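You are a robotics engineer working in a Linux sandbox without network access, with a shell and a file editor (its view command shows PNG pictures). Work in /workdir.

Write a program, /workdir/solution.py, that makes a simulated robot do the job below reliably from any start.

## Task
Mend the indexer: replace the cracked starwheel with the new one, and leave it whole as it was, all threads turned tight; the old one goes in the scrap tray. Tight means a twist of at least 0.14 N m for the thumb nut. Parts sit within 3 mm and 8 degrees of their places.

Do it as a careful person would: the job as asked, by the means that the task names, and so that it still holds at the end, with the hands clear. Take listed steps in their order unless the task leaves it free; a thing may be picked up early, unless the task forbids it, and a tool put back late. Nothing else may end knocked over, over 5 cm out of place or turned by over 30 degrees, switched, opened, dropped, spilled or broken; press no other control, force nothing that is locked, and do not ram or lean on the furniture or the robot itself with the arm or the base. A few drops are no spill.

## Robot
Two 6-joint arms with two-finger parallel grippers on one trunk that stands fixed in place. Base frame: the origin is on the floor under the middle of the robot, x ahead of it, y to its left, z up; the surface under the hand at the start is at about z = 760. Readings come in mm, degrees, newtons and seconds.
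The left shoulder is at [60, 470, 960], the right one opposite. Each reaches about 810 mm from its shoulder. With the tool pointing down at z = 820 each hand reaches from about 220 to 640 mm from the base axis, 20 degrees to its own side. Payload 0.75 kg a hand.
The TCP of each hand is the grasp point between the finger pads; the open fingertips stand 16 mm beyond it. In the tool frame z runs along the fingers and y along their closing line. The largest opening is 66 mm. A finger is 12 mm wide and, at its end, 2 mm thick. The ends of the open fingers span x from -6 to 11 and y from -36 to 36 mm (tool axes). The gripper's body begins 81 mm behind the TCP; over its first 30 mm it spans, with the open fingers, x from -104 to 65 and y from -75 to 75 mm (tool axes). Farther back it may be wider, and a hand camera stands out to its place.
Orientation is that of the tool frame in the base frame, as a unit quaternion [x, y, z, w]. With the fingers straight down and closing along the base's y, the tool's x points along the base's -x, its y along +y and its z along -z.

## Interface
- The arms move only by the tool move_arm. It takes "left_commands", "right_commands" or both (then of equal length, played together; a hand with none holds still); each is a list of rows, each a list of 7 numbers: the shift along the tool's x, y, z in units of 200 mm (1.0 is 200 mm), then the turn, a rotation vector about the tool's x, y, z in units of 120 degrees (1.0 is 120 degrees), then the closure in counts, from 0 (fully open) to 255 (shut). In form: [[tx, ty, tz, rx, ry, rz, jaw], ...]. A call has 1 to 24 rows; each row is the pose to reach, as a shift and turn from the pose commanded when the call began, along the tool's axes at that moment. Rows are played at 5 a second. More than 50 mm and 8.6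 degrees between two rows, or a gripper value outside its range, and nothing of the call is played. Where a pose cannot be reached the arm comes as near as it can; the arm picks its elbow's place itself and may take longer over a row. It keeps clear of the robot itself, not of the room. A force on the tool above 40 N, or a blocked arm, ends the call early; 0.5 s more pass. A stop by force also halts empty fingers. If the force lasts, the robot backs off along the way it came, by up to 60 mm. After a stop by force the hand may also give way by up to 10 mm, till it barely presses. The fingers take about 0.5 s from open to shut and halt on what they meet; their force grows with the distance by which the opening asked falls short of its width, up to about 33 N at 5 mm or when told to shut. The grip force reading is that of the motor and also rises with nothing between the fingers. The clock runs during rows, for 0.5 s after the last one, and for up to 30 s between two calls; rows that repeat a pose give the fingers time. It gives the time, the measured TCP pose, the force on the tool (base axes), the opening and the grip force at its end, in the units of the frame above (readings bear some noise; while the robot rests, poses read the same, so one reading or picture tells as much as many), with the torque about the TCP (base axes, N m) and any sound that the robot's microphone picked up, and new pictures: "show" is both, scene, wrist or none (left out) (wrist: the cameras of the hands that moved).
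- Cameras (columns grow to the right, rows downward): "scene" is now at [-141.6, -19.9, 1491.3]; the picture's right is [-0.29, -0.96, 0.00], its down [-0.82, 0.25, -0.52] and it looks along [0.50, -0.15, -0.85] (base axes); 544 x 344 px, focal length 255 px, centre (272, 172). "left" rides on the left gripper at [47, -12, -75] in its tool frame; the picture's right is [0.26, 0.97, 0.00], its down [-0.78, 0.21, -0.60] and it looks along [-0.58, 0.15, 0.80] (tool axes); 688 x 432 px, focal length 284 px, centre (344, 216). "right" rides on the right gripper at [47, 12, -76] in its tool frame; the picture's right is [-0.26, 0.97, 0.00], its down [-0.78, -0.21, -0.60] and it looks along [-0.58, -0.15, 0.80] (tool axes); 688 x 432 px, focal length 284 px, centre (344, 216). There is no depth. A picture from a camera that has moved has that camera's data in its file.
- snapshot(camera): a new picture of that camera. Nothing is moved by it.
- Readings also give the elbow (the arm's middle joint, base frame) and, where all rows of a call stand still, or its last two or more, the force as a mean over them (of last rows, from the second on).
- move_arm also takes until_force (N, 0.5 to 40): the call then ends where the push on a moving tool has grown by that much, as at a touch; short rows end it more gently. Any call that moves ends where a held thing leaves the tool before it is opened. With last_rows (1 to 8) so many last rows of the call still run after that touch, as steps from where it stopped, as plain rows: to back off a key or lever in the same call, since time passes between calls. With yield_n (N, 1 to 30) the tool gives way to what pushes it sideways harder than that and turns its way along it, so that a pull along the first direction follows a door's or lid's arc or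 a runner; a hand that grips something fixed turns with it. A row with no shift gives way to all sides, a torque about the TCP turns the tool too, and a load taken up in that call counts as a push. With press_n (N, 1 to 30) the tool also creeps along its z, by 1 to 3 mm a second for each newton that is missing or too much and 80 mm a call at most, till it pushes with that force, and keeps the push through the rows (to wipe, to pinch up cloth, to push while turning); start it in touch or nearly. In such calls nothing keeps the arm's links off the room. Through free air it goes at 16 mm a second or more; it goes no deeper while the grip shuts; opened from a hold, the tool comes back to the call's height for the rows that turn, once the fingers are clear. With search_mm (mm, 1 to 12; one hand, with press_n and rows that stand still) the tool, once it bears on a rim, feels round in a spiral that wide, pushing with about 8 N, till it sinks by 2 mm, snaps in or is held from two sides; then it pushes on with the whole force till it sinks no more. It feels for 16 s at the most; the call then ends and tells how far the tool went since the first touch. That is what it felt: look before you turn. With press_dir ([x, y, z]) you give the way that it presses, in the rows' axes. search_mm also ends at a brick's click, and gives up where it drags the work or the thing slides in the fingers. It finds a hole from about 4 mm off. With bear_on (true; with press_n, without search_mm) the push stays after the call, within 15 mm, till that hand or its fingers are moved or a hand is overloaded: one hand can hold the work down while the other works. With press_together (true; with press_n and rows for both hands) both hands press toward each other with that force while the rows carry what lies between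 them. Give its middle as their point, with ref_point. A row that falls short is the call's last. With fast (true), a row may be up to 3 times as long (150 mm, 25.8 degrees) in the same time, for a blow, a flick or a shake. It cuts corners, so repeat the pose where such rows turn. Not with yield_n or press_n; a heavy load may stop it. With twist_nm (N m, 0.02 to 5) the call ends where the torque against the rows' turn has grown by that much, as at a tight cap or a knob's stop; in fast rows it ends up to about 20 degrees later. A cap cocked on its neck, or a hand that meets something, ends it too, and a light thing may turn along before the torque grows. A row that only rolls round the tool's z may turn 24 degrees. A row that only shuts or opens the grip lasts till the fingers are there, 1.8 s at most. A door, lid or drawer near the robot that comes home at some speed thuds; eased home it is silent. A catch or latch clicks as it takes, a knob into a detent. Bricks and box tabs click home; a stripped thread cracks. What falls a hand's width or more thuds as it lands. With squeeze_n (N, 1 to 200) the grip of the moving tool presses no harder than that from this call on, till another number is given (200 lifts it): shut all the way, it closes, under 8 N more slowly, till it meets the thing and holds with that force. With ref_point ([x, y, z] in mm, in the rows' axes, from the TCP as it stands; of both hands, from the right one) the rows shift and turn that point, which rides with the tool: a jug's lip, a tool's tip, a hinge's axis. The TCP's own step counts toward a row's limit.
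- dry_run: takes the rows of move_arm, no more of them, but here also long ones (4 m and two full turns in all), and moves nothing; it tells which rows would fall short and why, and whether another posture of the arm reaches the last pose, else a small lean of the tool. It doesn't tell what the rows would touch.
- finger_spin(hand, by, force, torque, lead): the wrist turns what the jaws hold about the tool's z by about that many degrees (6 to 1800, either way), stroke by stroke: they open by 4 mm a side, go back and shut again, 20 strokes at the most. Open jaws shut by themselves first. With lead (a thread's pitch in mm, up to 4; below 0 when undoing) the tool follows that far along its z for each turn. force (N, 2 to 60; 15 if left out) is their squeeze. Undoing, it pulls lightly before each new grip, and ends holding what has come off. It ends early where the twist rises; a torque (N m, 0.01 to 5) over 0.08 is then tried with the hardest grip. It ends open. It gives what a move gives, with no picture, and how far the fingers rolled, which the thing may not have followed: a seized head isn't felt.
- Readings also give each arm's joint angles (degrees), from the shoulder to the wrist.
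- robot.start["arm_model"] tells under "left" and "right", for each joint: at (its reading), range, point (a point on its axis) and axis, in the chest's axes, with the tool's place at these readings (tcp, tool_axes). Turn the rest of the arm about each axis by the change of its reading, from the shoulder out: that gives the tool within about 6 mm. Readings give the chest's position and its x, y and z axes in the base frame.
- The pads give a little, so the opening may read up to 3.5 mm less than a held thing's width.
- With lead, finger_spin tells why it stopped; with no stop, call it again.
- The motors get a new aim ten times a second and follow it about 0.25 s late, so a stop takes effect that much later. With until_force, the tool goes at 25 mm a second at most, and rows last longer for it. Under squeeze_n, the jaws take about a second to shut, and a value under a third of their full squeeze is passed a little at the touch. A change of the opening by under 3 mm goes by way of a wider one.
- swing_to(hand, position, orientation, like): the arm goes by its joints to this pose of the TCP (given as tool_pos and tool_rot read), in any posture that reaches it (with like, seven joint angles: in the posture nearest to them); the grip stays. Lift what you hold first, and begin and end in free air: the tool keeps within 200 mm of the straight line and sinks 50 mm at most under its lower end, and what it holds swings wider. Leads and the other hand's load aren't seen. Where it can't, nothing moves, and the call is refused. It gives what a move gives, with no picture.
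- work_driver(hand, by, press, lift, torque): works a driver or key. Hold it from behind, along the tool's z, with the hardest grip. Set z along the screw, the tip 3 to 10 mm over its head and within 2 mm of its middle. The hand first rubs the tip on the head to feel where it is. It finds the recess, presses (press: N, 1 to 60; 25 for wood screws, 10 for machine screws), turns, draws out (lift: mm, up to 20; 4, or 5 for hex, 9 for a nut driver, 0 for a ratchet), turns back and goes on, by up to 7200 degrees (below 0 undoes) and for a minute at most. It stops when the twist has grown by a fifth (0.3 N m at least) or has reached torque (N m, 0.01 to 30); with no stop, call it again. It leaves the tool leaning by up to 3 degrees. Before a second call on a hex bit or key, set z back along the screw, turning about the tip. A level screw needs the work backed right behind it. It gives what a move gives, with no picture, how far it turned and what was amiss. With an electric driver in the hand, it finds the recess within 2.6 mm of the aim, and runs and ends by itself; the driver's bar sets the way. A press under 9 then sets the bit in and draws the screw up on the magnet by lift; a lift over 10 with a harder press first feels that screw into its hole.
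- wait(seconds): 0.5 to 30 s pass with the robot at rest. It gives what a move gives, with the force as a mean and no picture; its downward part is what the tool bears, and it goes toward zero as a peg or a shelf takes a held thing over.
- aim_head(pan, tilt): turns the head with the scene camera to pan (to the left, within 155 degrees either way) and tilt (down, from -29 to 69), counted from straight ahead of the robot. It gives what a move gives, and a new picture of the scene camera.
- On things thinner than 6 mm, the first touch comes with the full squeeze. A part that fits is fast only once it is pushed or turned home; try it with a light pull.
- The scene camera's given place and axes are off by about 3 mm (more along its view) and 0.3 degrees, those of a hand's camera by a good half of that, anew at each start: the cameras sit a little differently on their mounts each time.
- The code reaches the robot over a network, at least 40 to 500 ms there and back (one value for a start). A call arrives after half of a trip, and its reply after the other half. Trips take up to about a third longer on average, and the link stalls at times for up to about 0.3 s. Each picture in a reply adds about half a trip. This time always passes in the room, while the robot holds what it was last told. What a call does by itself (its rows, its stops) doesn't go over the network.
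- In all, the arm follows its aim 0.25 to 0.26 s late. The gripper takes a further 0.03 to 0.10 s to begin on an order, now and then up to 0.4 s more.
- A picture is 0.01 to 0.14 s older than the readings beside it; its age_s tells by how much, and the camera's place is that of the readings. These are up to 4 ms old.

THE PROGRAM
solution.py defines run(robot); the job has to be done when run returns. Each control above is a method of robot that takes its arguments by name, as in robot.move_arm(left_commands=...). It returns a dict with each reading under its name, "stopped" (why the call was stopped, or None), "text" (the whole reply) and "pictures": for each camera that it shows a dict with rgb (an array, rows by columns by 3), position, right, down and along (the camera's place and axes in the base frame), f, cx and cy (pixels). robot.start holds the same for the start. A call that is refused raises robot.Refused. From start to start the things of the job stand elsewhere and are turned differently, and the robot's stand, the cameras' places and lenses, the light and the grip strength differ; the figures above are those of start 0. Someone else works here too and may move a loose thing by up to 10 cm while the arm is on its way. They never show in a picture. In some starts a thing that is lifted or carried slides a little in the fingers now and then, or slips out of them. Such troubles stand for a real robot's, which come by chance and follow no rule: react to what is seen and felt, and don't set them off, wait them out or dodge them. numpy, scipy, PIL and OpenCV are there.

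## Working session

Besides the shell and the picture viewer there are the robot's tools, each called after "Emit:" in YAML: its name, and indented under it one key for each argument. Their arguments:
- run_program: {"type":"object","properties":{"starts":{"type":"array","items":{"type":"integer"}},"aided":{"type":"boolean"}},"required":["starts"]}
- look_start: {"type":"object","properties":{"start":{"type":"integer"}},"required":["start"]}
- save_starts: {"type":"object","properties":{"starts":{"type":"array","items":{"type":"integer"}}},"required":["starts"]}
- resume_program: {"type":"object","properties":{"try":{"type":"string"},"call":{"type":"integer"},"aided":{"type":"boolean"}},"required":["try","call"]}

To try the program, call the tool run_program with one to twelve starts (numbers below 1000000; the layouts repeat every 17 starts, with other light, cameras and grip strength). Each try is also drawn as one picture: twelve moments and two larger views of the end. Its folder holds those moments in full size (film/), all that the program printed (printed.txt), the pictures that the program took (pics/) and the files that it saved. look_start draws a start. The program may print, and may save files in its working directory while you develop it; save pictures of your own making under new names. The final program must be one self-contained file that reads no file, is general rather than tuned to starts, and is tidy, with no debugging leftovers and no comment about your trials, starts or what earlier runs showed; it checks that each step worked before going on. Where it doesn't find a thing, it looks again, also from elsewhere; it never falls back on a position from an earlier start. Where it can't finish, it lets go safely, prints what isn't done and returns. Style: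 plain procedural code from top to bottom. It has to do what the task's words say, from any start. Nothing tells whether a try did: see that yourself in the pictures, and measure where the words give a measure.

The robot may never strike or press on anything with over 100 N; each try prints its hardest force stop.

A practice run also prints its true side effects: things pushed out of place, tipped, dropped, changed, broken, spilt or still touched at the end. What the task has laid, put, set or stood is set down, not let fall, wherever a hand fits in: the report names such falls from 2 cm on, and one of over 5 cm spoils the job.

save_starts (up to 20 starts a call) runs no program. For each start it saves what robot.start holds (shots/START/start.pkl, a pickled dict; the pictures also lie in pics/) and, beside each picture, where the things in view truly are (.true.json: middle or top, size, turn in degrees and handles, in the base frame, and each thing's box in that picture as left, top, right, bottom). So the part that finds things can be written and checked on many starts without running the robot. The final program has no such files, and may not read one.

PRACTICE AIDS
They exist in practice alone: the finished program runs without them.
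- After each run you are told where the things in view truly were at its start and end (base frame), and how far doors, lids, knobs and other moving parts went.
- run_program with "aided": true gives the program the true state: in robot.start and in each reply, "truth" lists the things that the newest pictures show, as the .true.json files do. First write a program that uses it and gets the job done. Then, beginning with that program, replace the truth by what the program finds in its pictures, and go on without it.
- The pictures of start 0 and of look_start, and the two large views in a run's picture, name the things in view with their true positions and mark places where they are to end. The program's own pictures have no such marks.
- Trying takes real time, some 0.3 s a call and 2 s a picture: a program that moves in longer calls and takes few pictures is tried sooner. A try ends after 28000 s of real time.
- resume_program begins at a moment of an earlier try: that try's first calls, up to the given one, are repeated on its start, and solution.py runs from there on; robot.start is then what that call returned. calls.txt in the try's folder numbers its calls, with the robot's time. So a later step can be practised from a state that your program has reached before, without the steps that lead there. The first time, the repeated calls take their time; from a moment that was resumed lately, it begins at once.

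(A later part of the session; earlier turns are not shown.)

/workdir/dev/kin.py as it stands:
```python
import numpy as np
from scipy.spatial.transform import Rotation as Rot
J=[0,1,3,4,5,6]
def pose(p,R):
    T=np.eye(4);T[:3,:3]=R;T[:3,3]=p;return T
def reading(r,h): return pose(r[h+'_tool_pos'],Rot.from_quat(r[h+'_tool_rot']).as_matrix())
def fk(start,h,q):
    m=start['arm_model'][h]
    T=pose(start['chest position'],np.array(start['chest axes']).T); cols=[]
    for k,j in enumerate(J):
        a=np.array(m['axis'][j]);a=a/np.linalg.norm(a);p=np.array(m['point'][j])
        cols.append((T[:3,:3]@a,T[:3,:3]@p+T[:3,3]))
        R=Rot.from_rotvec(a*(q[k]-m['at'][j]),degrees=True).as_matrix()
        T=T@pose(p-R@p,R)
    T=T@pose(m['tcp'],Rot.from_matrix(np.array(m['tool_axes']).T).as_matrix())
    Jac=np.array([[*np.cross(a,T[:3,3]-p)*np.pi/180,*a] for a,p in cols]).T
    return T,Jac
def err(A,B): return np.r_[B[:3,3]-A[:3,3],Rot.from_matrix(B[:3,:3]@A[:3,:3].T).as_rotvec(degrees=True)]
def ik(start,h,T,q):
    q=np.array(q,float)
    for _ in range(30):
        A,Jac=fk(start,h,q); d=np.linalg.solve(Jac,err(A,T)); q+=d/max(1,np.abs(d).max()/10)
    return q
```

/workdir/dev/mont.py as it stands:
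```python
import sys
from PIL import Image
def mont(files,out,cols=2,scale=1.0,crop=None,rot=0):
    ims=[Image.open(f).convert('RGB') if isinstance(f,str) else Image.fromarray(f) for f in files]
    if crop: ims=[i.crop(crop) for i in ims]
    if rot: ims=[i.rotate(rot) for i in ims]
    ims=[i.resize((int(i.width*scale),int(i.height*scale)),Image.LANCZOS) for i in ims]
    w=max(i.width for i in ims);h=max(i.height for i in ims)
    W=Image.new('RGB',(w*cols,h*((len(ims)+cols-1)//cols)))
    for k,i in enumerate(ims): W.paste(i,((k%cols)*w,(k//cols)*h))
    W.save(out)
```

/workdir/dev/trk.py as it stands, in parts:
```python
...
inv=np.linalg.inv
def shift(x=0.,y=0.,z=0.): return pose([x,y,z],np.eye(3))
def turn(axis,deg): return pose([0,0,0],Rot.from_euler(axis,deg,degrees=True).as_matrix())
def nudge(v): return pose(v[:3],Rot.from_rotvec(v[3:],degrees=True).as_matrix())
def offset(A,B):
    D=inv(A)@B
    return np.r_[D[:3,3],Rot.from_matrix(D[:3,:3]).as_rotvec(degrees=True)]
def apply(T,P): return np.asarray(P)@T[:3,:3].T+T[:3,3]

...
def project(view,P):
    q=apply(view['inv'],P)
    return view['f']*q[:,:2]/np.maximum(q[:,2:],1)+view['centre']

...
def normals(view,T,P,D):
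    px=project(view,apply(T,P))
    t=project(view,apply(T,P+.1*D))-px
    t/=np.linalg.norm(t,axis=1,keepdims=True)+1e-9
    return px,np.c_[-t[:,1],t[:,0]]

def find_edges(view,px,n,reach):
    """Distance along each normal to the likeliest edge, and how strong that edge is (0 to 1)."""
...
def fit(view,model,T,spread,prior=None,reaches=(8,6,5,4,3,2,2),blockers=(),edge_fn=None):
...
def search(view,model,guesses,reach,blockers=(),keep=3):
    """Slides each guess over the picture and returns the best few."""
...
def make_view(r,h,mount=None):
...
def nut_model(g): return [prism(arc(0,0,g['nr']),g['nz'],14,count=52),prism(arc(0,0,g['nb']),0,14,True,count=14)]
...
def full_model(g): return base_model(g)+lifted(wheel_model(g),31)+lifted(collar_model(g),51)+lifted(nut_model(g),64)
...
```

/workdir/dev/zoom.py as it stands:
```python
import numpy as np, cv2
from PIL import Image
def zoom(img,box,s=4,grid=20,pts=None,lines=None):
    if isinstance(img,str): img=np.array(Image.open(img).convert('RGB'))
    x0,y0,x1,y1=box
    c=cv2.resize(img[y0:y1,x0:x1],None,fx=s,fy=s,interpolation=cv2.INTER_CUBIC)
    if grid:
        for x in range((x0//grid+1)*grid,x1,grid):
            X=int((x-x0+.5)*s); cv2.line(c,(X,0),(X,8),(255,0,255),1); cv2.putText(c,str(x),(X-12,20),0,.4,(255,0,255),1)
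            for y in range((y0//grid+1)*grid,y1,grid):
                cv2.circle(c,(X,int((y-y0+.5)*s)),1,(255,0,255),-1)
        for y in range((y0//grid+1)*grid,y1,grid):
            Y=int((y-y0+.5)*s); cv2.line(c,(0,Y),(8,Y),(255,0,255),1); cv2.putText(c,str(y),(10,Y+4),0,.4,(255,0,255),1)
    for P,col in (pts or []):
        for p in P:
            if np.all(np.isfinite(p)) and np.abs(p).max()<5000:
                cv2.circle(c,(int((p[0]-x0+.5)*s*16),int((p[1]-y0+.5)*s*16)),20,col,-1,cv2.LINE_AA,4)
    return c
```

View /workdir/pics/a.png

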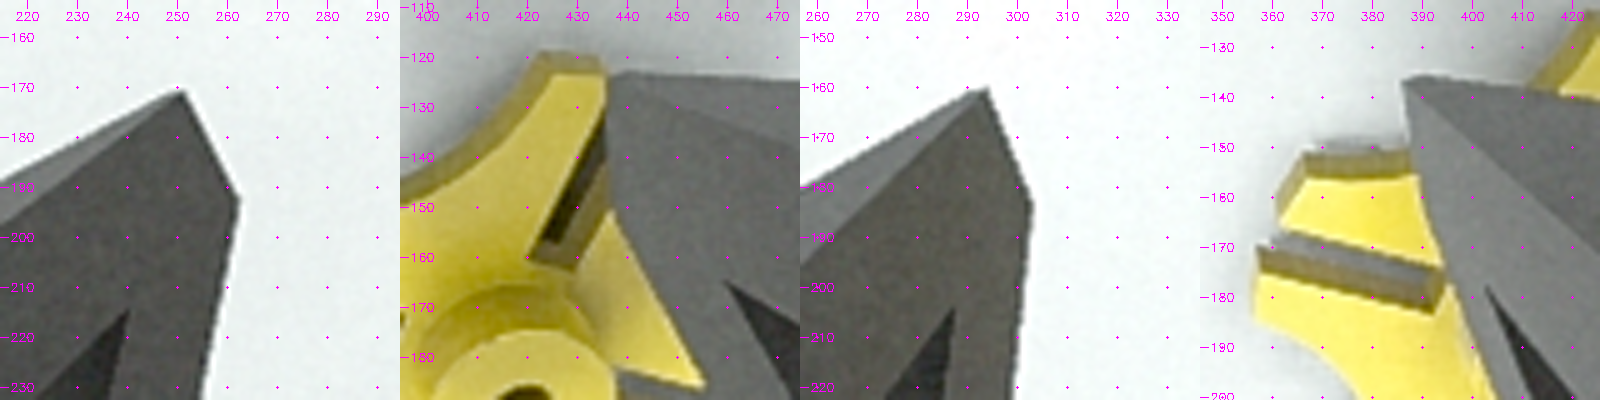

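```bash
cd /workdir/dev; cat > calfing.py <<'EOF'
import pickle
from trk import *
from scipy.optimize import least_squares
np.set_printoptions(precision=2,suppress=True,linewidth=200,floatmode='fixed',sign=' ')
views=[]
for s in range(17):
    st=pickle.load(open(f'/workdir/shots/{s}/start.pkl','rb'))
    views.append((2*s,make_view(st,'right')));views.append((2*s+1,make_view(st,'left')))
L=pickle.load(open('/workdir/runs/003_start0/log.pkl','rb'))
for r in L[-13:-8]: views.append((0,make_view(r,'right')))
def lines(p):
    return np.array([[[7.5,p[0],p[1]],[1,p[2],p[3]]],[[p[4],p[5],14],[p[6],p[7],-14]],[[p[8],p[9],14],[p[10],p[11],-30]]])
N=[8,20,24]
def pts(p,w):
    P=[];D=[]
    for (a,b),n in zip(lines(p),N):
        t=np.linspace(0,1,n)[:,None]
        for s in(-1,1):
            P.append((a+t*(b-a)+[0,w/2,0])*[1,s,1]);D.append(np.tile((b-a)/np.linalg.norm(b-a)*[1,s,1],(n,1)))
    return np.vstack(P),np.vstack(D)
p=np.array([.2,17.5,.5,18,9.5,2.5,12.6,15,-1.5,.8,-13,4.5]); m=np.zeros((34,3))
for reach in(12,10,8,6,4,3,2,2):
    obs=[]
    for k,v in views:
        P,D=pts(p,v['width']); px,n=normals(v,v['tool']@shift(*m[k]),P,D); d,s=find_edges(v,px,n,reach); obs.append((px+d[:,None]*n,n,s))
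    def res(x):
        r=[]
        for (k,v),(q,n,s) in zip(views,obs):
            P,D=pts(x[:12],v['width']); r.append(((project(v,apply(v['tool']@shift(*x[12+3*k:15+3*k]),P))-q)*n).sum(1)*s)
        return np.concatenate(r+[x[12:]*.1])
    o=least_squares(res,np.r_[p,m.ravel()],loss='cauchy',f_scale=reach*.2,max_nfev=8); p=o.x[:12]; m=o.x[12:].reshape(-1,3)
    print(reach,np.median(np.abs(o.fun)),p)
print(lines(p)); print(m.reshape(17,6)); print(m.mean(0),m.std(0),m[::2].mean(0),m[1::2].mean(0))
print([round(float((np.abs(f)<1).mean()),2) for f in o.fun[:-102].reshape(len(views),-1)])
EOF
time python3 calfing.py
```

```text
12 0.3000415849333291 [ -0.07  16.02  -0.05  16.15   8.82   3.23  14.31  15.41  -2.20   0.21 -17.66   4.56]
10 0.15911825270938626 [ -0.05  16.22  -0.10  16.17   8.65   3.96  14.39  15.69  -2.30   0.23 -17.91   4.48]
8 0.13971226924111987 [  0.07  16.48  -0.04  16.26   8.29   4.56  14.19  15.70  -2.60   0.30 -18.23   4.55]
6 0.1364598541435788 [  0.08  16.56  -0.04  16.32   8.32   4.50  14.20  15.76  -2.58   0.30 -18.23   4.56]
4 0.1304747840300901 [  0.09  16.57  -0.04  16.30   8.33   4.45  14.19  15.76  -2.56   0.30 -18.22   4.55]
3 0.12634175347548576 [  0.09  16.59  -0.05  16.32   8.33   4.45  14.20  15.75  -2.56   0.30 -18.22   4.55]
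2 0.12127009764706664 [  0.10  16.64  -0.06  16.33   8.33   4.48  14.22  15.68  -2.56   0.30 -18.22   4.55]
2 0.12004715591755807 [  0.10  16.68  -0.05  16.38   8.34   4.51  14.23  15.70  -2.57   0.30 -18.23   4.56]
[[[  7.50   0.10  16.68]
  [  1.00  -0.05  16.38]]

 [[  8.34   4.51  14.00]
  [ 14.23  15.70 -14.00]]

 [[ -2.57   0.30  14.00]
  [-18.23   4.56 -30.00]]]
[[ 0.55  0.44  1.13  0.09 -0.89 -3.78]
 [-0.63 -1.77  0.96  0.29  0.90  3.56]
 [-0.53 -0.78 -0.63 -1.38 -0.67  0.42]
 [-0.26 -1.35  2.32 -0.01 -1.54 -0.50]
 [-2.75 -0.56  1.83 -1.15  0.88 -0.82]
 [ 1.85  2.55 -3.29 -2.69 -0.22 -0.79]
 [-1.96 -0.09 -1.63  0.67 -0.60  0.39]
 [-2.23 -1.84  1.99  1.05  0.34  0.70]
 [ 0.02 -0.76  1.04  0.69  1.49  0.85]
 [ 2.84  1.18 -3.36 -0.65  1.11  0.84]
 [-1.64  0.60 -0.98 -2.57  1.40  0.85]
 [ 1.26 -0.31 -1.15  0.06  1.02  0.17]
 [-0.46 -0.29  0.46  0.81 -0.17 -0.77]
 [ 2.46  1.79 -0.32  0.32 -0.67 -2.90]
 [ 1.11  0.38 -1.82  0.69  0.59  1.18]
 [ 3.32  1.71 -1.95  0.14  0.40  0.08]
 [-0.22 -1.93  1.35  0.71 -0.97  1.54]]
[-0.01  0.04 -0.09] [ 1.47  1.12  1.69] [ 0.16 -0.06 -0.24] [-0.17  0.14  0.06]
[1.0, 0.99, 0.98, 1.0, 0.98, 0.98, 0.99, 0.98, 1.0, 1.0, 0.99, 0.98, 0.95, 0.98, 0.98, 0.95, 1.0, 0.99, 0.98, 1.0, 1.0, 0.98, 1.0, 1.0, 1.0, 1.0, 1.0, 0.95, 0.99, 0.98, 1.0, 1.0, 1.0, 0.99, 0.99, 1.0, 1.0, 1.0, 1.0]
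real	0m26.900s
user	0m34.492s
sys	0m0.235s
```

```bash
cd /workdir/dev; cat > ctl.py <<'EOF'
DOWN=pose([0,0,0],np.diag([-1.,1,-1]))
BAND=np.array([.22,.72,.22,.06,.05,.2])
def call(rig,name,**kw):
    rig['now']=getattr(rig['robot'],name)(**kw)
    return rig['now']
def tool(rig,h): return reading(rig['now'],h)
def joints(rig,h):
    q=np.array(rig['now'][h+'_joint angles'])[J]; A,Jac=fk(rig['start'],h,q); w=np.array([1/.15]*3+[1/.06]*3)
    return q+np.linalg.lstsq(np.vstack([Jac*w[:,None],np.eye(6)/.04]),np.r_[err(A,tool(rig,h))*w,np.zeros(6)],rcond=None)[0]
def solve(rig,h,T,q):
    q=q.copy()
    for _ in range(40):
        A,Jac=fk(rig['start'],h,q); e=err(A,T)
        if np.abs(e).max()<.01: break
        d=np.linalg.solve(Jac.T@Jac+1e-4*np.eye(6),Jac.T@e); q+=d/max(1,np.abs(d).max()/5); q[2]=max(q[2],6)
    return q
def row(A,B,jaw): return [*map(float,offset(A,B)/[200,200,200,120,120,120]),jaw]
def counts(width): return int(np.clip(round(255*(1-width/66)),0,255))
def move(rig,h,T,step=25,**kw):
    arm=rig[h]; q0=joints(rig,h); A=fk(rig['start'],h,q0)[0]
    v=offset(tool(rig,h),T)
    n=int(min(22,max(np.linalg.norm(v[:3])/step,np.linalg.norm(v[3:])/6)+1))
    s=arm['strain'].copy(); base=fk(rig['start'],h,q0+s)[0]; q=q0; rows=[]
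    for k in range(1,n+1):
        nq=solve(rig,h,A@nudge(v*k/n),q); d=nq-q; q=nq
        s+=(BAND*np.sign(d)-s)*np.clip(np.abs(d)/.08,0,1)
        rows.append(row(base,fk(rig['start'],h,q+s)[0],arm['jaw']))
    r=call(rig,'move_arm',**{h+'_commands':rows+rows[-1:]},**kw)
    arm['strain']=np.clip(q+s-joints(rig,h),-BAND,BAND) if n==1 else s
    e=err(T,tool(rig,h))
    print('   move',h,n,np.round(T[:3,3],1),'err',np.round(e,1),r['stopped'] or '',r[h+'_contact_force'],r[h+'_grip_width'])
    return e
def settle(rig,h,T,tol=.6,tries=6,step=25):
    for _ in range(tries):
        e=move(rig,h,T,step)
        if np.linalg.norm(e[:3])<tol and np.linalg.norm(e[3:])<max(tol,.8): break
    return e
def jaws(rig,h,width,n=3,**kw):
    rig[h]['jaw']=counts(width)
    r=call(rig,'move_arm',**{h+'_commands':[[0,0,0,0,0,0,rig[h]['jaw']]]*n},**kw)
    print('   jaws',width,r[h+'_grip_width'],r[h+'_gripper_force'],r[h+'_tool_pos'])
    return r[h+'_grip_width']
FLINES=np.array([[[7.5,.1,16.6],[1,0,16.4]],[[8.34,4.51,14],[14.23,15.7,-14]],[[-2.57,.3,14],[-18.23,4.56,-30]]])
def finger_edges(w):
    P=[];D=[]
    for (a,b),n in zip(FLINES,[8,20,24]):
        t=np.linspace(0,1,n)[:,None]
        for s in(-1,1):
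            P.append((a+t*(b-a)+[0,w/2,0])*[1,s,1]);D.append(np.tile((b-a)/np.linalg.norm(b-a)*[1,s,1],(n,1)))
    return np.vstack(P),np.vstack(D)
def calibrate(r,h):
    v=make_view(r,h); E=finger_edges(v['width'])
    T,q,n=fit(v,None,v['tool'],[3,3,3,.02,.02,.02],reaches=(14,12,10,8,6,4,3,2,2),edge_fn=lambda T:E)
    print('mount',h,np.round(offset(v['tool'],T),2),q)
    return inv(T)@v['pose']
def look(rig,h):
    r=call(rig,'snapshot',camera=h)
    return make_view(r,h,rig[h]['mount'])
def new_rig(robot):
    rig=dict(robot=robot,start=robot.start,now=robot.start)
    for h in('left','right'): rig[h]=dict(strain=np.zeros(6),jaw=0,mount=calibrate(robot.start,h))
    return rig
def truth(rig,name):
    for t in rig['now'].get('truth',[]):
        if t['name']==name and 'size' in t and 'centre' in t: return t
class Logged:
    def __init__(s,robot): s.robot=robot; s.log=[]; s.start=robot.start; s.Refused=robot.Refused
    def __getattr__(s,name):
        def f(**kw):
            r=getattr(s.robot,name)(**kw); s.log.append((name,kw,r)); return r
        return f
def run(robot):
    import pickle
    np.set_printoptions(precision=2,suppress=True,linewidth=200)
    L=Logged(robot)
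    try: main(L)
    finally: pickle.dump((robot.start,L.log),open('log.pkl','wb'))
EOF
cat > build_exp.sh <<'EOF'
#!/bin/bash
cd /workdir/dev; (cat kin.py; grep -v '^from kin' trk.py; cat ctl.py $1) > ../solution.py
EOF
chmod +x build_exp.sh
cat > e1.py <<'EOF'
def main(robot):
    rig=new_rig(robot); h='left'
    c=[t for t in robot.start['truth'] if t['name']=='thumb nut'][0]['centre']
    T=shift(c[0],c[1],760); M=full_model(G)
    move(rig,'right',shift(260,-300,980)@DOWN)
    move(rig,h,T@shift(-35,0,150)@DOWN)
    v=look(rig,h); print(rig['now']['text'])
    gs=[shift(z=dz)@T@turn('z',a) for a in(-4,0,4) for dz in(-12,0,12)]
    T,q,n=max((fit(v,M,U,[20,20,20,6,6,6]) for U in search(v,M,gs,44)),key=lambda f:f[1]); print(q,n,T[:3,3])
    settle(rig,h,T@shift(0,0,110)@DOWN,1.)
    jaws(rig,h,44)
    T,q,n=fit(look(rig,h),M,T,[5,5,5,2,2,2]); print(q,n,T[:3,3])
    settle(rig,h,T@shift(0,0,84)@DOWN,.5,step=5)
    T,q,n=fit(look(rig,h),M,T,[5,5,5,2,2,2]); print(q,n,T[:3,3],offset(T,tool(rig,h)@DOWN))
    jaws(rig,h,0,5)
    T,q,n=fit(look(rig,h),M,T,[5,5,5,2,2,2]); print(q,n,T[:3,3],offset(T,tool(rig,h)@DOWN))
    for k in range(4):
        r=call(rig,'finger_spin',hand=h,by=-720,lead=-1.0,torque=.5,force=20); print(r['text'] if k==0 else r['text'][:300], '...',r['text'][-300:]); print(r['stopped'],set(r)-set(robot.start))
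        print(offset(T,tool(rig,h)@DOWN),r[h+'_grip_width'])
        look(rig,h); print(truth(rig,'thumb nut'))
        if r[h+'_grip_width']<26: break
EOF
./build_exp.sh e1.py
```

```text
(no output)
```

Emit:
run_program:
  starts: [0]
  aided: true

```text
start 0: the program crashed; ended at 5 s after 3 calls; force stops 0; side effects: none; picture: runs/005_start0/film.png
truly, at the start (base frame, mm): new starwheel middle [362.0, -214.0, 770.0], turned 16.0 degrees; thrust collar middle [410.0, 12.0, 817.0], turned -90.0 degrees; thumb nut middle [410.0, 12.0, 831.0], turned -90.0 degrees; cracked starwheel middle [410.0, 12.0, 801.0], turned -90.0 degrees; scrap tray top [320.0, 170.0, 764.0], turned -90.0 degrees; driver disc middle [412.0, -45.0, 794.0], turned to 0.0 degrees (shut 0.0, open 360.0); scrap tray middle [320.0, 170.0, 771.0], turned -90.0 degrees; indexer leaflet middle [501.0, 325.0, 893.0], turned -90.0 degrees
truly, at the end (base frame, mm): new starwheel middle [362.0, -214.0, 770.0], turned 16.0 degrees; thrust collar middle [410.0, 12.0, 817.0], turned -90.0 degrees; thumb nut middle [410.0, 12.0, 831.0], turned -90.0 degrees; cracked starwheel middle [410.0, 12.0, 801.0], turned -90.0 degrees; scrap tray top [320.0, 170.0, 764.0], turned -90.0 degrees; driver disc middle [412.0, -45.0, 794.0], turned to 0.0 degrees (shut 0.0, open 360.0); scrap tray middle [320.0, 170.0, 771.0], turned -90.0 degrees; indexer leaflet middle [501.0, 325.0, 893.0], turned -90.0 degrees
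truly, parts that move: driver disc turns from 0 (shut) to 360 (open) degrees: 0 at the start, 0 to 0 on the way, 0 at the end
mount left [ 0.07 -0.88 -3.69 -0.   -0.    0.  ] 0.9903846153846154
mount right [ 0.57  0.44  1.24 -0.   -0.    0.  ] 0.9903846153846154
   move right 8 [ 260. -300.  980.] err [-1.2  1.9  1.4  0.8 -0.3  0.2]  [2.4, 4.0, 2.1] 66.0
   move left 6 [375.  12. 910.] err [-0.1  1.1 -4.8  0.8  0.3  0. ]  [-8.4, 10.2, -1.6] 66.0
Traceback (most recent call last):
  File "solution.py", line 304, in run
    try: main(L)
         ~~~~^^^
  File "solution.py", line 312, in main
    v=look(rig,h); print(rig['now']['text'])
  File "solution.py", line 286, in look
    return make_view(r,h,rig[h]['mount'])
  File "solution.py", line 193, in make_view
    view['width']=r[h+'_grip_width']
                  ~^^^^^^^^^^^^^^^^^
KeyError: 'left_grip_width'
```

```bash
cd /workdir; cat runs/005_start0/printed.txt | grep -v '^right_\|^chest\|elbow\|^head' | cut -c1-330; cat runs/005_start0/calls.txt | tail -12
```

```text
mount left [ 0.07 -0.88 -3.69 -0.   -0.    0.  ] 0.9903846153846154
mount right [ 0.57  0.44  1.24 -0.   -0.    0.  ] 0.9903846153846154
   move right 8 [ 260. -300.  980.] err [-1.2  1.9  1.4  0.8 -0.3  0.2]  [2.4, 4.0, 2.1] 66.0
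   move left 6 [375.  12. 910.] err [-0.1  1.1 -4.8  0.8  0.3  0. ]  [-8.4, 10.2, -1.6] 66.0
Traceback (most recent call last):
  File "solution.py", line 304, in run
    try: main(L)
         ~~~~^^^
  File "solution.py", line 312, in main
    v=look(rig,h); print(rig['now']['text'])
  File "solution.py", line 286, in look
    return make_view(r,h,rig[h]['mount'])
  File "solution.py", line 193, in make_view
    view['width']=r[h+'_grip_width']
                  ~^^^^^^^^^^^^^^^^^
KeyError: 'left_grip_width'
1 2.4 s move_arm
2 4.4 s move_arm
3 4.5 s snapshot
```

```bash
cd /workdir/dev; sed -i "s/rig\['now'\]=getattr(rig\['robot'\],name)(\*\*kw)/rig['now']={**rig['now'],**getattr(rig['robot'],name)(**kw)}/" ctl.py; ./build_exp.sh e1.py
```

```text
(no output)
```

Emit:
run_program:
  starts: [0]
  aided: true

```text
start 0: the program ran to its end; ended at 125 s after 21 calls; force stops 0; side effects: geneva wheel old is still touched; geneva collar is still touched; picture: runs/006_start0/film.png
truly, at the start (base frame, mm): new starwheel middle [362.0, -214.0, 770.0], turned 16.0 degrees; thrust collar middle [410.0, 12.0, 817.0], turned -90.0 degrees; thumb nut middle [410.0, 12.0, 831.0], turned -90.0 degrees; cracked starwheel middle [410.0, 12.0, 801.0], turned -90.0 degrees; scrap tray top [320.0, 170.0, 764.0], turned -90.0 degrees; driver disc middle [412.0, -45.0, 794.0], turned to 0.0 degrees (shut 0.0, open 360.0); scrap tray middle [320.0, 170.0, 771.0], turned -90.0 degrees; indexer leaflet middle [501.0, 325.0, 893.0], turned -90.0 degrees
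truly, at the end (base frame, mm): new starwheel middle [362.0, -214.0, 770.0], turned 16.0 degrees; thrust collar middle [410.0, 12.0, 818.0], turned -69.0 degrees; thumb nut middle [410.0, 12.0, 831.0], turned 1.0 degrees; cracked starwheel middle [410.0, 12.0, 801.0], turned -89.0 degrees; scrap tray top [320.0, 170.0, 764.0], turned -90.0 degrees; driver disc middle [412.0, -45.0, 794.0], turned to -1.3 degrees (shut 0.0, open 360.0); scrap tray middle [320.0, 170.0, 771.0], turned -90.0 degrees; indexer leaflet middle [501.0, 325.0, 893.0], turned -90.0 degrees; model railcar middle [823.0, 32.0, 802.0], turned -93.0 degrees; rail car board middle [816.0, -99.0, 783.0], turned -90.0 degrees; model tram middle [818.0, -134.0, 798.0], turned -93.0 degrees
truly, parts that move: driver disc turns from 0 (shut) to 360 (open) degrees: 0 at the start, -1.3 to 0 on the way, -1.3 at the end
.2]
left_tool_rot: [0.874, -0.486, -0.002, -0.01]
left_contact_force: [5.2, -8.8, 1.4]
left_mean force: [5.68, -8.76, 1.63]
left_wrist_torque: [0.04, 0.09, 0.01]
left_grip_width: 65.3
left_gripper_force: 0.0
left_joint angles: [53.4, 58.7, 0.0, 41.1, -0.9, 80.9, 175.3]
left_elbow: [230.9, 239.0, 1065.0]
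right_tool_pos: [258.1, -300.4, 981.6]
right_tool_rot: [0.0, 1.0, 0.007, 0.003]
right_contact_force: [0.5, -0.6, -0.2]
right_mean force: [0.16, 0.36, -0.06]
right_wrist_torque: [-0.02, -0.01, -0.02]
right_grip_width: 66.0
right_gripper_force: 0.0
right_joint angles: [40.2, -16.9, 0.0, 123.0, 0.5, 73.1, 40.0]
right_elbow: [36.8, -489.0, 1264.0]
chest position: [-0.1, 0.0, 959.9]
chest axes: [[1.0, 0.0, 0.0001], [0.0, 1.0, 0.0], [-0.0001, 0.0, 1.0]]
head pan, tilt: [-16.9, 58.5]
fingers rolled: -102.0
strokes: 4 ... : 66.0
right_gripper_force: 0.0
right_joint angles: [40.2, -16.9, 0.0, 123.0, 0.5, 73.1, 40.0]
right_elbow: [36.8, -489.0, 1264.0]
chest position: [-0.1, 0.0, 959.9]
chest axes: [[1.0, 0.0, 0.0001], [0.0, 1.0, 0.0], [-0.0001, 0.0, 1.0]]
head pan, tilt: [-16.9, 58.5]
fingers rolled: -102.0
strokes: 4
None {'strokes', 'taken', 'fingers rolled', 'left_mean force', 'right_mean force', "right joints allow a turn about the tool's z of", "left joints allow a turn about the tool's z of"}
[ -2.26  -7.14  55.82   0.45   1.82 124.96] 65.3
{'name': 'thumb nut', 'centre': [410.0, 12.0, 831.0], 'size': [25.0, 25.0, 14.0], 'yaw': -7.0, 'tilt': 0, 'foot_top_z': [824.0, 838.0]}
time: 125.2
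left_tool_pos: [416.2, 2.9, 814.2]
left_tool_rot: [0.876, -0.483, 0.006, 0.0]
left_contact_force: [-2.4, 2.5, 0.7]
left_wrist_torque: [-0.22, -0.3, -0.1]
left_grip_width: 24.4
left_gripper_force: 32.3
left_joint angles: [52.8, 59.5, 0.0, 39.5, -0.3, 80.3, 174.9]
left_elbow: [234.9, 239.9 ... : [40.2, -16.9, 0.0, 123.0, 0.5, 73.1, 39.9]
right_elbow: [37.0, -490.0, 1264.2]
chest position: [0.1, -0.2, 959.9]
chest axes: [[1.0, 0.0, -0.0003], [0.0, 1.0, 0.0002], [0.0003, -0.0002, 1.0]]
head pan, tilt: [-16.9, 58.5]
fingers rolled: -3.0
strokes: 3
stopped: the arm has no room for the strokes
the arm has no room for the strokes {'strokes', 'taken', 'fingers rolled', 'left_mean force', 'right_mean force', "right joints allow a turn about the tool's z of", "left joints allow a turn about the tool's z of"}
[  5.29  -9.73  55.75  -0.71   3.2  125.38] 24.4
{'name': 'thumb nut', 'centre': [410.0, 12.0, 831.0], 'size': [25.0, 25.0, 14.0], 'yaw': 1.0, 'tilt': 0, 'foot_top_z': [824.0, 838.0]}
```

```bash
cd /workdir; cat runs/006_start0/printed.txt | grep -v '^right_\|^chest\|elbow\|^head' | cut -c1-330 | head -40; cat runs/006_start0/calls.txt | tail -12
```

```text
mount left [ 0.07 -0.88 -3.69 -0.   -0.    0.  ] 0.9903846153846154
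mount right [ 0.57  0.44  1.24 -0.   -0.    0.  ] 0.9903846153846154
   move right 8 [ 260. -300.  980.] err [-1.1  1.5  1.5  0.7 -0.3  0.1]  [2.5, 3.9, 2.1] 66.0
   move left 6 [375.  12. 910.] err [-0.7  1.7 -5.3  0.9  0.3  0.1]  [-8.1, 9.9, -1.3] 66.0
taken
0.8835555555555555 1125 [415.11  15.48 759.81]
   move left 3 [412.1  11.6 869.7] err [ 1.1 -1.9 -0.1 -0.  -0.   0.1]  [-8.2, 11.9, -1.0] 66.0
   move left 1 [412.1  11.6 869.7] err [ 1.2 -0.6  0.5 -0.2 -0.3 -0.3]  [9.2, -13.6, -0.6] 66.0
   move left 1 [412.1  11.6 869.7] err [-0.3  0.3  0.8  0.1  0.  -0.2]  [-5.4, 8.3, -0.8] 66.0
   jaws 44 43.9 0.1 [411.7, 11.7, 870.6]
0.8209121245828699 899 [413.55  16.29 758.93]
   move left 6 [411.4  13.1 842.8] err [-0.1 -0.5 -1.4 -0.5 -0.1  0. ]  [3.2, -4.9, 1.2] 43.9
   move left 1 [411.4  13.1 842.8] err [-1.1  1.5 -0.7  0.1  0.2  0.1]  [-7.8, 9.7, -0.2] 43.9
   move left 1 [411.4  13.1 842.8] err [-0.2 -0.3  1.7 -0.1  0.  -0.1]  [-8.3, 11.3, -0.6] 43.9
   move left 1 [411.4  13.1 842.8] err [ 1.8 -0.4  0.8 -0.1 -0.4 -0.1]  [2.9, -3.7, 2.9] 43.9
   move left 1 [411.4  13.1 842.8] err [ 0.3  1.9  0.2  0.6  0.  -0.1]  [-8.0, 11.2, -1.0] 43.9
   move left 1 [411.4  13.1 842.8] err [ 0.3 -0.5  0.3 -0.  -0.1  0.2]  [3.1, -3.6, -2.5] 43.9
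0.8184176394293126 771 [412.85  15.08 758.51] [ 0.88  0.76 84.62 -0.01 -0.14  0.44]
   jaws 0 23.9 32.7 [411.5, 12.0, 843.3]
0.7789165446559297 683 [412.83  15.04 758.77] [ 0.76  0.25 84.59 -0.28 -0.13  0.39]
time: 80.8
left_tool_pos: [408.8, 5.9, 814.2]
left_tool_rot: [0.874, -0.486, -0.002, -0.01]
left_contact_force: [5.2, -8.8, 1.4]
left_mean force: [5.68, -8.76, 1.63]
left_wrist_torque: [0.04, 0.09, 0.01]
left_grip_width: 65.3
left_gripper_force: 0.0
left_joint angles: [53.4, 58.7, 0.0, 41.1, -0.9, 80.9, 175.3]
fingers rolled: -102.0
strokes: 4 ... : 66.0
fingers rolled: -102.0
strokes: 4
None {'strokes', 'taken', 'fingers rolled', 'left_mean force', 'right_mean force', "right joints allow a turn about the tool's z of", "left joints allow a turn about the tool's z of"}
[ -2.26  -7.14  55.82   0.45   1.82 124.96] 65.3
{'name': 'thumb nut', 'centre': [410.0, 12.0, 831.0], 'size': [25.0, 25.0, 14.0], 'yaw': -7.0, 'tilt': 0, 'foot_top_z': [824.0, 838.0]}
time: 125.2
left_tool_pos: [416.2, 2.9, 814.2]
left_tool_rot: [0.876, -0.483, 0.006, 0.0]
left_contact_force: [-2.4, 2.5, 0.7]
10 13.2 s move_arm
11 14.2 s move_arm
12 15.2 s move_arm
13 16.2 s move_arm
14 17.2 s move_arm
15 17.3 s snapshot
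16 19.2 s move_arm
17 19.3 s snapshot
18 80.8 s finger_spin
19 80.8 s snapshot
20 125.2 s finger_spin
21 125.3 s snapshot
```

View /workdir/runs/006_start0/film.png

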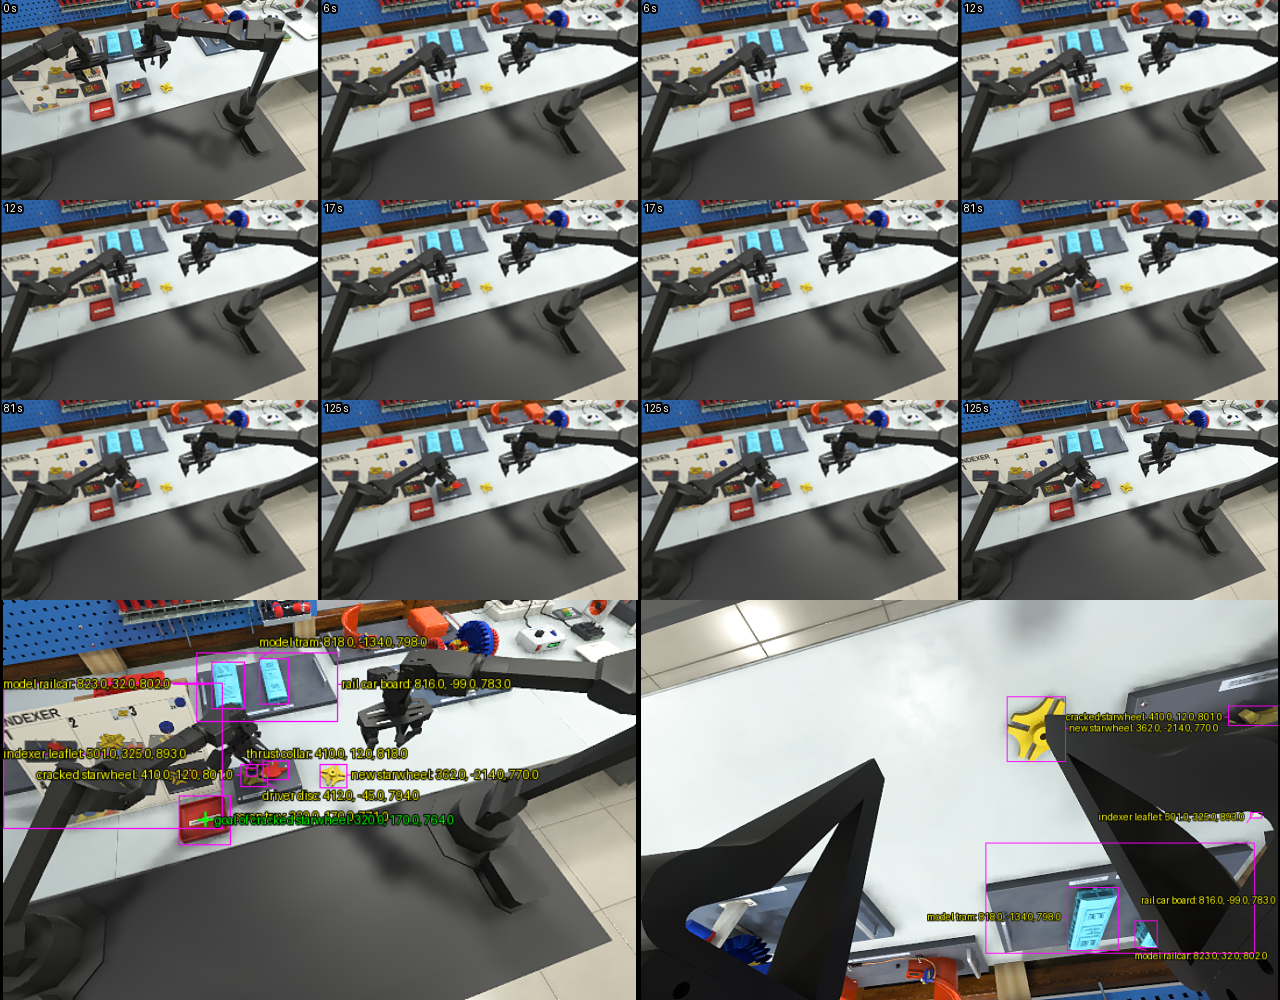

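```bash
cd /workdir; ls runs/006_start0/film runs/006_start0/pics; python3 -c "
import pickle
s,L=pickle.load(open('runs/006_start0/log.pkl','rb'))
for n,k,r in L:
    if n=='finger_spin': print(k, [l for l in r['text'].split('\n') if not l.startswith('right')])
"
```

```text
runs/006_start0/film:
00_0s.png
01_6s.png
02_6s.png
03_12s.png
04_12s.png
05_17s.png
06_17s.png
07_81s.png
08_81s.png
09_125s.png
10_125s.png
11_125s.png

runs/006_start0/pics:
000_left.json
000_left.png
000_right.json
000_right.png
000_scene.json
000_scene.png
003_left.json
003_left.png
009_left.json
009_left.png
018_left.json
018_left.png
020_left.json
020_left.png
023_left.json
023_left.png
026_left.json
026_left.png
{'hand': 'left', 'by': -720, 'lead': -1.0, 'torque': 0.5, 'force': 20} ['time: 80.8', 'left_tool_pos: [408.8, 5.9, 814.2]', 'left_tool_rot: [0.874, -0.486, -0.002, -0.01]', 'left_contact_force: [5.2, -8.8, 1.4]', 'left_mean force: [5.68, -8.76, 1.63]', 'left_wrist_torque: [0.04, 0.09, 0.01]', 'left_grip_width: 65.3', 'left_gripper_force: 0.0', 'left_joint angles: [53.4, 58.7, 0.0, 41.1, -0.9, 80.9, 175.3]', 'left_elbow: [230.9, 239.0, 1065.0]', 'chest position: [-0.1, 0.0, 959.9]', 'chest axes: [[1.0, 0.0, 0.0001], [0.0, 1.0, 0.0], [-0.0001, 0.0, 1.0]]', 'head pan, tilt: [-16.9, 58.5]', 'fingers rolled: -102.0', 'strokes: 4']
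{'hand': 'left', 'by': -720, 'lead': -1.0, 'torque': 0.5, 'force': 20} ['time: 125.2', 'left_tool_pos: [416.2, 2.9, 814.2]', 'left_tool_rot: [0.876, -0.483, 0.006, 0.0]', 'left_contact_force: [-2.4, 2.5, 0.7]', 'left_wrist_torque: [-0.22, -0.3, -0.1]', 'left_grip_width: 24.4', 'left_gripper_force: 32.3', 'left_joint angles: [52.8, 59.5, 0.0, 39.5, -0.3, 80.3, 174.9]', 'left_elbow: [234.9, 239.9, 1060.9]', 'chest position: [0.1, -0.2, 959.9]', 'chest axes: [[1.0, 0.0, -0.0003], [0.0, 1.0, 0.0002], [0.0003, -0.0002, 1.0]]', 'head pan, tilt: [-16.9, 58.5]', 'fingers rolled: -3.0', 'strokes: 3', 'stopped: the arm has no room for the strokes']
```

```bash
cd /workdir/dev; cat > e2.py <<'EOF'
def roll(rig,h,deg,rate=20,dz=0,**kw):
    n=int(abs(deg)/rate+.999)
    rows=[[0,0,dz*(k+1)/n/200,0,0,deg*(k+1)/n/120,rig[h]['jaw']] for k in range(n)]
    A=tool(rig,h)
    r=call(rig,'move_arm',**{h+'_commands':rows},**kw)
    rig[h]['strain'][5]=-BAND[5]*np.sign(deg)*(1 if h=='left' else -1)
    print('   roll',deg,offset(A,tool(rig,h)),r['stopped'] or '',r[h+'_wrist_torque'],r[h+'_grip_width'],r.get('sound',''))
def main(robot):
    rig=new_rig(robot); h='left'
    c=[t for t in robot.start['truth'] if t['name']=='thumb nut'][0]['centre']
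    T=shift(c[0],c[1],760); M=full_model(G); M0=M[:-2]; N=nut_model(G)
    move(rig,'right',shift(260,-300,980)@DOWN)
    move(rig,h,T@shift(-35,0,150)@DOWN)
    v=look(rig,h)
    gs=[shift(z=dz)@T@turn('z',a) for a in(-4,0,4) for dz in(-12,0,12)]
    T,q,n=max((fit(v,M,U,[20,20,20,6,6,6]) for U in search(v,M,gs,44)),key=lambda f:f[1]); print(q,n,T[:3,3])
    settle(rig,h,T@shift(0,0,110)@DOWN,1.)
    jaws(rig,h,38)
    T,q,n=fit(look(rig,h),M,T,[5,5,5,2,2,2]); print(q,n,T[:3,3])
    z=0
    for k in range(30):
        settle(rig,h,T@shift(0,0,84+z)@turn('z',-100)@DOWN,.9,step=5)
        if k%3==0:
            v=look(rig,h); U=T@shift(z=64+z)
            T,q,n=fit(v,M0,T,[5,5,5,2,2,2],blockers=[(N,U)])
            U,q2,n2=fit(v,N,T@shift(z=64+z),[.3,.3,5,.2,.2,1])
            z=offset(T,U)[2]-64
            print(k,q,n,T[:3,3],'nut',offset(T,U),q2,truth(rig,'thumb nut'))
        jaws(rig,h,0,3)
        roll(rig,h,-120,20 if k else 8)
        A=tool(rig,h)
        e=move(rig,h,A@shift(z=-7))
        if e[2]>-2.5: break
        move(rig,h,A)
        jaws(rig,h,38,2)
        roll(rig,h,120)
    move(rig,h,T@shift(0,0,84+z+25)@DOWN,step=8)
    look(rig,h); print(truth(rig,'thumb nut'))
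    move(rig,h,T@shift(-40,0,84+z+25)@DOWN)
    look(rig,h); print(truth(rig,'thumb nut'))
EOF
./build_exp.sh e2.py
```

```text
(no output)
```

Emit:
run_program:
  starts: [0]
  aided: true

```text
start 0: the program ran to its end; ended at 265 s after 216 calls; force stops 0; side effects: geneva nut is still touched; picture: runs/007_start0/film.png
truly, at the start (base frame, mm): new starwheel middle [362.0, -214.0, 770.0], turned 16.0 degrees; thrust collar middle [410.0, 12.0, 817.0], turned -90.0 degrees; thumb nut middle [410.0, 12.0, 831.0], turned -90.0 degrees; cracked starwheel middle [410.0, 12.0, 801.0], turned -90.0 degrees; scrap tray top [320.0, 170.0, 764.0], turned -90.0 degrees; driver disc middle [412.0, -45.0, 794.0], turned to 0.0 degrees (shut 0.0, open 360.0); scrap tray middle [320.0, 170.0, 771.0], turned -90.0 degrees; indexer leaflet middle [501.0, 325.0, 893.0], turned -90.0 degrees
truly, at the end (base frame, mm): new starwheel middle [362.0, -214.0, 770.0], turned 16.0 degrees; thrust collar middle [410.0, 12.0, 817.0], turned -90.0 degrees; thumb nut middle [367.0, 12.0, 863.0], turned 138.0 degrees; cracked starwheel middle [410.0, 12.0, 801.0], turned -90.0 degrees; scrap tray top [320.0, 170.0, 764.0], turned -90.0 degrees; driver disc middle [412.0, -45.0, 794.0], turned to 0.0 degrees (shut 0.0, open 360.0); scrap tray middle [320.0, 170.0, 771.0], turned -90.0 degrees; indexer leaflet middle [501.0, 325.0, 893.0], turned -90.0 degrees
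truly, parts that move: driver disc turns from 0 (shut) to 360 (open) degrees: 0 at the start, 0 to 0 on the way, 0 at the end
1  0. ]  [8.3, -11.2, -0.5] 38.2
   jaws 0 23.1 33.3 [410.8, 12.0, 847.0]
   roll -120 [   0.09   -0.53   -0.1    -0.17    0.14 -119.8 ]  [-0.07, -0.08, -0.08] 23.1 
   move left 1 [410.2  11.9 854.1] err [ 0.   0.6 -3.4 -0.  -0.   0.2]  [-0.6, 1.5, -4.8] 23.1
   move left 1 [410.3  12.2 847.1] err [ 0.1  0.2  0.3 -0.1 -0.1  0.1]  [2.3, -3.4, 4.0] 23.1
   jaws 38 38.2 0.0 [409.5, 13.6, 846.5]
   roll 120 [  0.03  -0.37   1.59  -0.03   0.03 119.66]  [0.01, 0.05, 0.11] 38.2 
   move left 1 [410.9  12.1 846.8] err [-0.5  0.2 -0.   0.3  0.1 -0.4]  [4.4, -6.2, -1.9] 38.2
18 0.8590604026845637 745 [412.48  14.98 757.77] nut [-0.09 -0.01 69.69  0.   -0.01 -0.  ] 0.69 {'name': 'thumb nut', 'centre': [410.0, 12.0, 837.0], 'size': [25.0, 25.0, 14.0], 'yaw': -85.0, 'tilt': 0, 'foot_top_z': [830.0, 844.0]}
   jaws 0 23.1 32.7 [410.5, 13.2, 847.5]
   roll -120 [  -1.08   -0.16    0.25    0.22   -0.28 -119.36]  [0.06, -0.01, -0.1] 23.1 
   move left 1 [410.   12.  854.2] err [-0.2  0.4 -3.4 -0.  -0.   0.2]  [3.9, -5.1, -4.9] 23.1
   move left 1 [410.1  12.2 847.2] err [-0.3  0.3  2.6 -0.  -0.   0.2]  [-3.6, 4.2, 0.3] 23.1
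   jaws 38 38.2 0.0 [409.5, 13.3, 849.0]
   roll 120 [ -0.24  -0.54   1.29   0.11   0.05 119.42]  [0.0, 0.04, 0.08] 38.2 
   move left 1 [410.9  12.  847.4] err [ 0.7 -0.9  2.8 -0.3 -0.3 -0.5]  [6.2, -8.9, -1.6] 38.2
   move left 1 [410.9  12.  847.4] err [-0.9  1.2  0.8  0.4  0.2  0.1]  [-7.7, 10.4, 0.2] 38.2
   move left 1 [410.9  12.  847.4] err [ 0.8 -0.1  0.9 -0.2 -0.1  0. ]  [-5.6, 8.0, 1.5] 38.2
   move left 1 [410.9  12.  847.4] err [ 0.9 -0.6  0.9 -0.5 -0.1  0. ]  [-6.2, 7.6, 0.0] 38.2
   move left 1 [410.9  12.  847.4] err [0.8 0.3 0.4 0.  0.2 0.1]  [-3.1, 4.3, 0.2] 38.2
   move left 1 [410.9  12.  847.4] err [ 0.9 -1.1 -0.4 -0.  -0.3 -0.1]  [5.4, -5.7, -1.8] 38.2
   jaws 0 23.4 33.5 [410.3, 10.7, 847.4]
   roll -120 [   1.46    0.99    0.17   -0.37   -0.23 -119.54]  [0.19, 0.02, -0.08] 23.4 
   move left 1 [411.4  11.6 854.3] err [-0.3  0.1 -2.4  0.1  0.2  0.4]  [3.6, -5.2, -2.9] 23.4
   move left 4 [410.5  11.2 872.4] err [ 0.2 -1.3  1.  -0.3 -0.2  0.6]  [4.2, -6.5, -2.4] 23.4
{'name': 'thumb nut', 'centre': [408.0, 10.0, 863.0], 'size': [25.0, 25.0, 14.0], 'yaw': 139.0, 'tilt': 1, 'foot_top_z': [856.0, 870.0]}
   move left 2 [370.6  13.4 871.8] err [-1.8 -1.3  2.1 -0.3  0.2 -0.4]  [7.0, -11.1, -1.1] 23.4
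{'name': 'thumb nut', 'centre': [367.0, 12.0, 863.0], 'size': [25.0, 25.0, 14.0], 'yaw': 138.0, 'tilt': 1, 'foot_top_z': [856.0, 870.0]}
```

```bash
cd /workdir; grep -n 'nut \[' runs/007_start0/printed.txt | cut -c1-190; grep 'roll -120' runs/007_start0/printed.txt | head -4;  grep -A1 'roll -120' runs/007_start0/printed.txt | grep move | sed 's/.*err//' | awk '{printf "%s ", $0; print ""}' | cut -c1-70; cd dev; python3 -c "
import pickle
from zoom import *
from mont import mont
s,L=pickle.load(open('/workdir/runs/007_start0/log.pkl','rb'))
P=[r['pictures']['left']['rgb'] for n,k,r in L if n=='snapshot']
mont([zoom(p,(200,40,480,300),2,grid=0) for p in (P[-3],P[-2],P[-1])],'/workdir/pics/a.png',3)
print(set(k for n,kw,r in L for k in r)-set(s))
"
```

```text
14:0 0.8235294117647058 748 [412.3  14.9 757.8] nut [ 0.02 -0.02 64.16  0.01  0.    0.01] 0.67 {'name': 'thumb nut', 'centre': [410.0, 12.0, 831.0], 'size': [25.0, 25.0, 14.0], 'yaw': -90.0,
49:3 0.827027027027027 740 [412.38  15.14 757.88] nut [-0.    0.01 64.83  0.    0.   -0.  ] 0.67 {'name': 'thumb nut', 'centre': [410.0, 12.0, 832.0], 'size': [25.0, 25.0, 14.0], 'yaw': -87.
81:6 0.8026845637583893 745 [412.16  15.13 757.69] nut [ 0.01  0.01 65.89  0.    0.    0.  ] 0.6732673267326733 {'name': 'thumb nut', 'centre': [410.0, 12.0, 833.0], 'size': [25.0, 25.0, 14.
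113:9 0.8473895582329317 747 [412.4   14.99 757.76] nut [-0.01  0.   66.88 -0.    0.   -0.  ] 0.6534653465346535 {'name': 'thumb nut', 'centre': [410.0, 12.0, 834.0], 'size': [25.0, 25.0, 14
144:12 0.8523936170212766 752 [412.49  15.06 757.81] nut [-0.01 -0.   68.05  0.   -0.    0.  ] 0.71 {'name': 'thumb nut', 'centre': [410.0, 12.0, 835.0], 'size': [25.0, 25.0, 14.0], 'yaw': -
176:15 0.8536912751677852 745 [412.52  15.06 757.68] nut [-0.04 -0.02 69.23  0.   -0.    0.  ] 0.69 {'name': 'thumb nut', 'centre': [410.0, 12.0, 836.0], 'size': [25.0, 25.0, 14.0], 'yaw': -
199:18 0.8590604026845637 745 [412.48  14.98 757.77] nut [-0.09 -0.01 69.69  0.   -0.01 -0.  ] 0.69 {'name': 'thumb nut', 'centre': [410.0, 12.0, 837.0], 'size': [25.0, 25.0, 14.0], 'yaw': -
   roll -120 [  -1.67   -1.14   -0.7     0.22   -0.11 -118.9 ]  [0.12, -0.07, -0.1] 23.4 
   roll -120 [   0.06   -0.21   -0.3     0.03    0.17 -119.06]  [-0.21, -0.13, -0.09] 23.4 
   roll -120 [   0.13    0.08   -0.2     0.1     0.26 -119.28]  [-0.23, -0.2, -0.12] 23.1 
   roll -120 [  -0.67   -0.25   -0.23    0.08    0.06 -118.9 ]  [0.01, 0.11, -0.09] 23.1 
 [-0.   0.4 -6.8  0.2  0.   0. ]  [1.2, -0.4, -14.3] 23.4 
 [-0.1  0.3 -6.8  0.1  0.1  0.6]  [-7.3, 9.9, -10.9] 23.4 
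 [-0.1  0.3 -7.  -0.   0.1  0.2]  [0.7, -1.6, -9.8] 23.1 
 [-0.1  0.3 -6.9  0.1  0.   0.3]  [-2.7, 2.8, -14.4] 23.1 
 [ 0.   0.2 -6.8  0.4  0.3  0.3]  [-7.8, 10.6, -16.8] 23.1 
 [-0.1  0.3 -6.9  0.2  0.1  0.2]  [-9.1, 11.0, -16.1] 23.1 
 [-0.1  0.3 -6.8  0.1  0.1  0. ]  [-4.9, 4.9, -12.3] 23.1 
 [-0.1  0.4 -6.9  0.1  0.   0.5]  [-3.2, 5.4, -13.3] 23.1 
 [ 0.1  0.3 -6.9  0.2  0.   0.3]  [7.3, -8.4, -6.5] 23.4 
 [-0.1  0.4 -6.9 -0.  -0.   0.3]  [5.0, -5.8, -8.2] 23.1 
 [-0.   0.3 -6.8  0.2  0.1  0. ]  [-5.3, 8.2, -13.7] 23.1 
 [ 0.   0.5 -6.9 -0.  -0.   0.1]  [1.0, -2.0, -10.9] 23.1 
 [-0.1  0.5 -6.9  0.1  0.   0.1]  [-3.7, 7.4, -13.6] 23.4 
 [-0.1  0.3 -6.9  0.2  0.1  0.3]  [2.4, -3.3, -9.4] 23.1 
 [ 0.   0.3 -6.9  0.1  0.   0.1]  [-4.3, 5.2, -12.8] 23.1 
 [ 0.   0.6 -7.1  0.1  0.2  0.3]  [-4.2, 5.3, -13.5] 23.1 
 [-0.1  0.4 -6.9  0.1  0.   0.2]  [1.9, -1.6, -11.3] 23.1 
 [ 0.   0.6 -3.4 -0.  -0.   0.2]  [-0.6, 1.5, -4.8] 23.1 
 [-0.2  0.4 -3.4 -0.  -0.   0.2]  [3.9, -5.1, -4.9] 23.1 
 [-0.3  0.1 -2.4  0.1  0.2  0.4]  [3.6, -5.2, -2.9] 23.4 
{"left joints allow a turn about the tool's z of", "right joints allow a turn about the tool's z of", 'taken', 'right_mean force', 'left_mean force'}
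```

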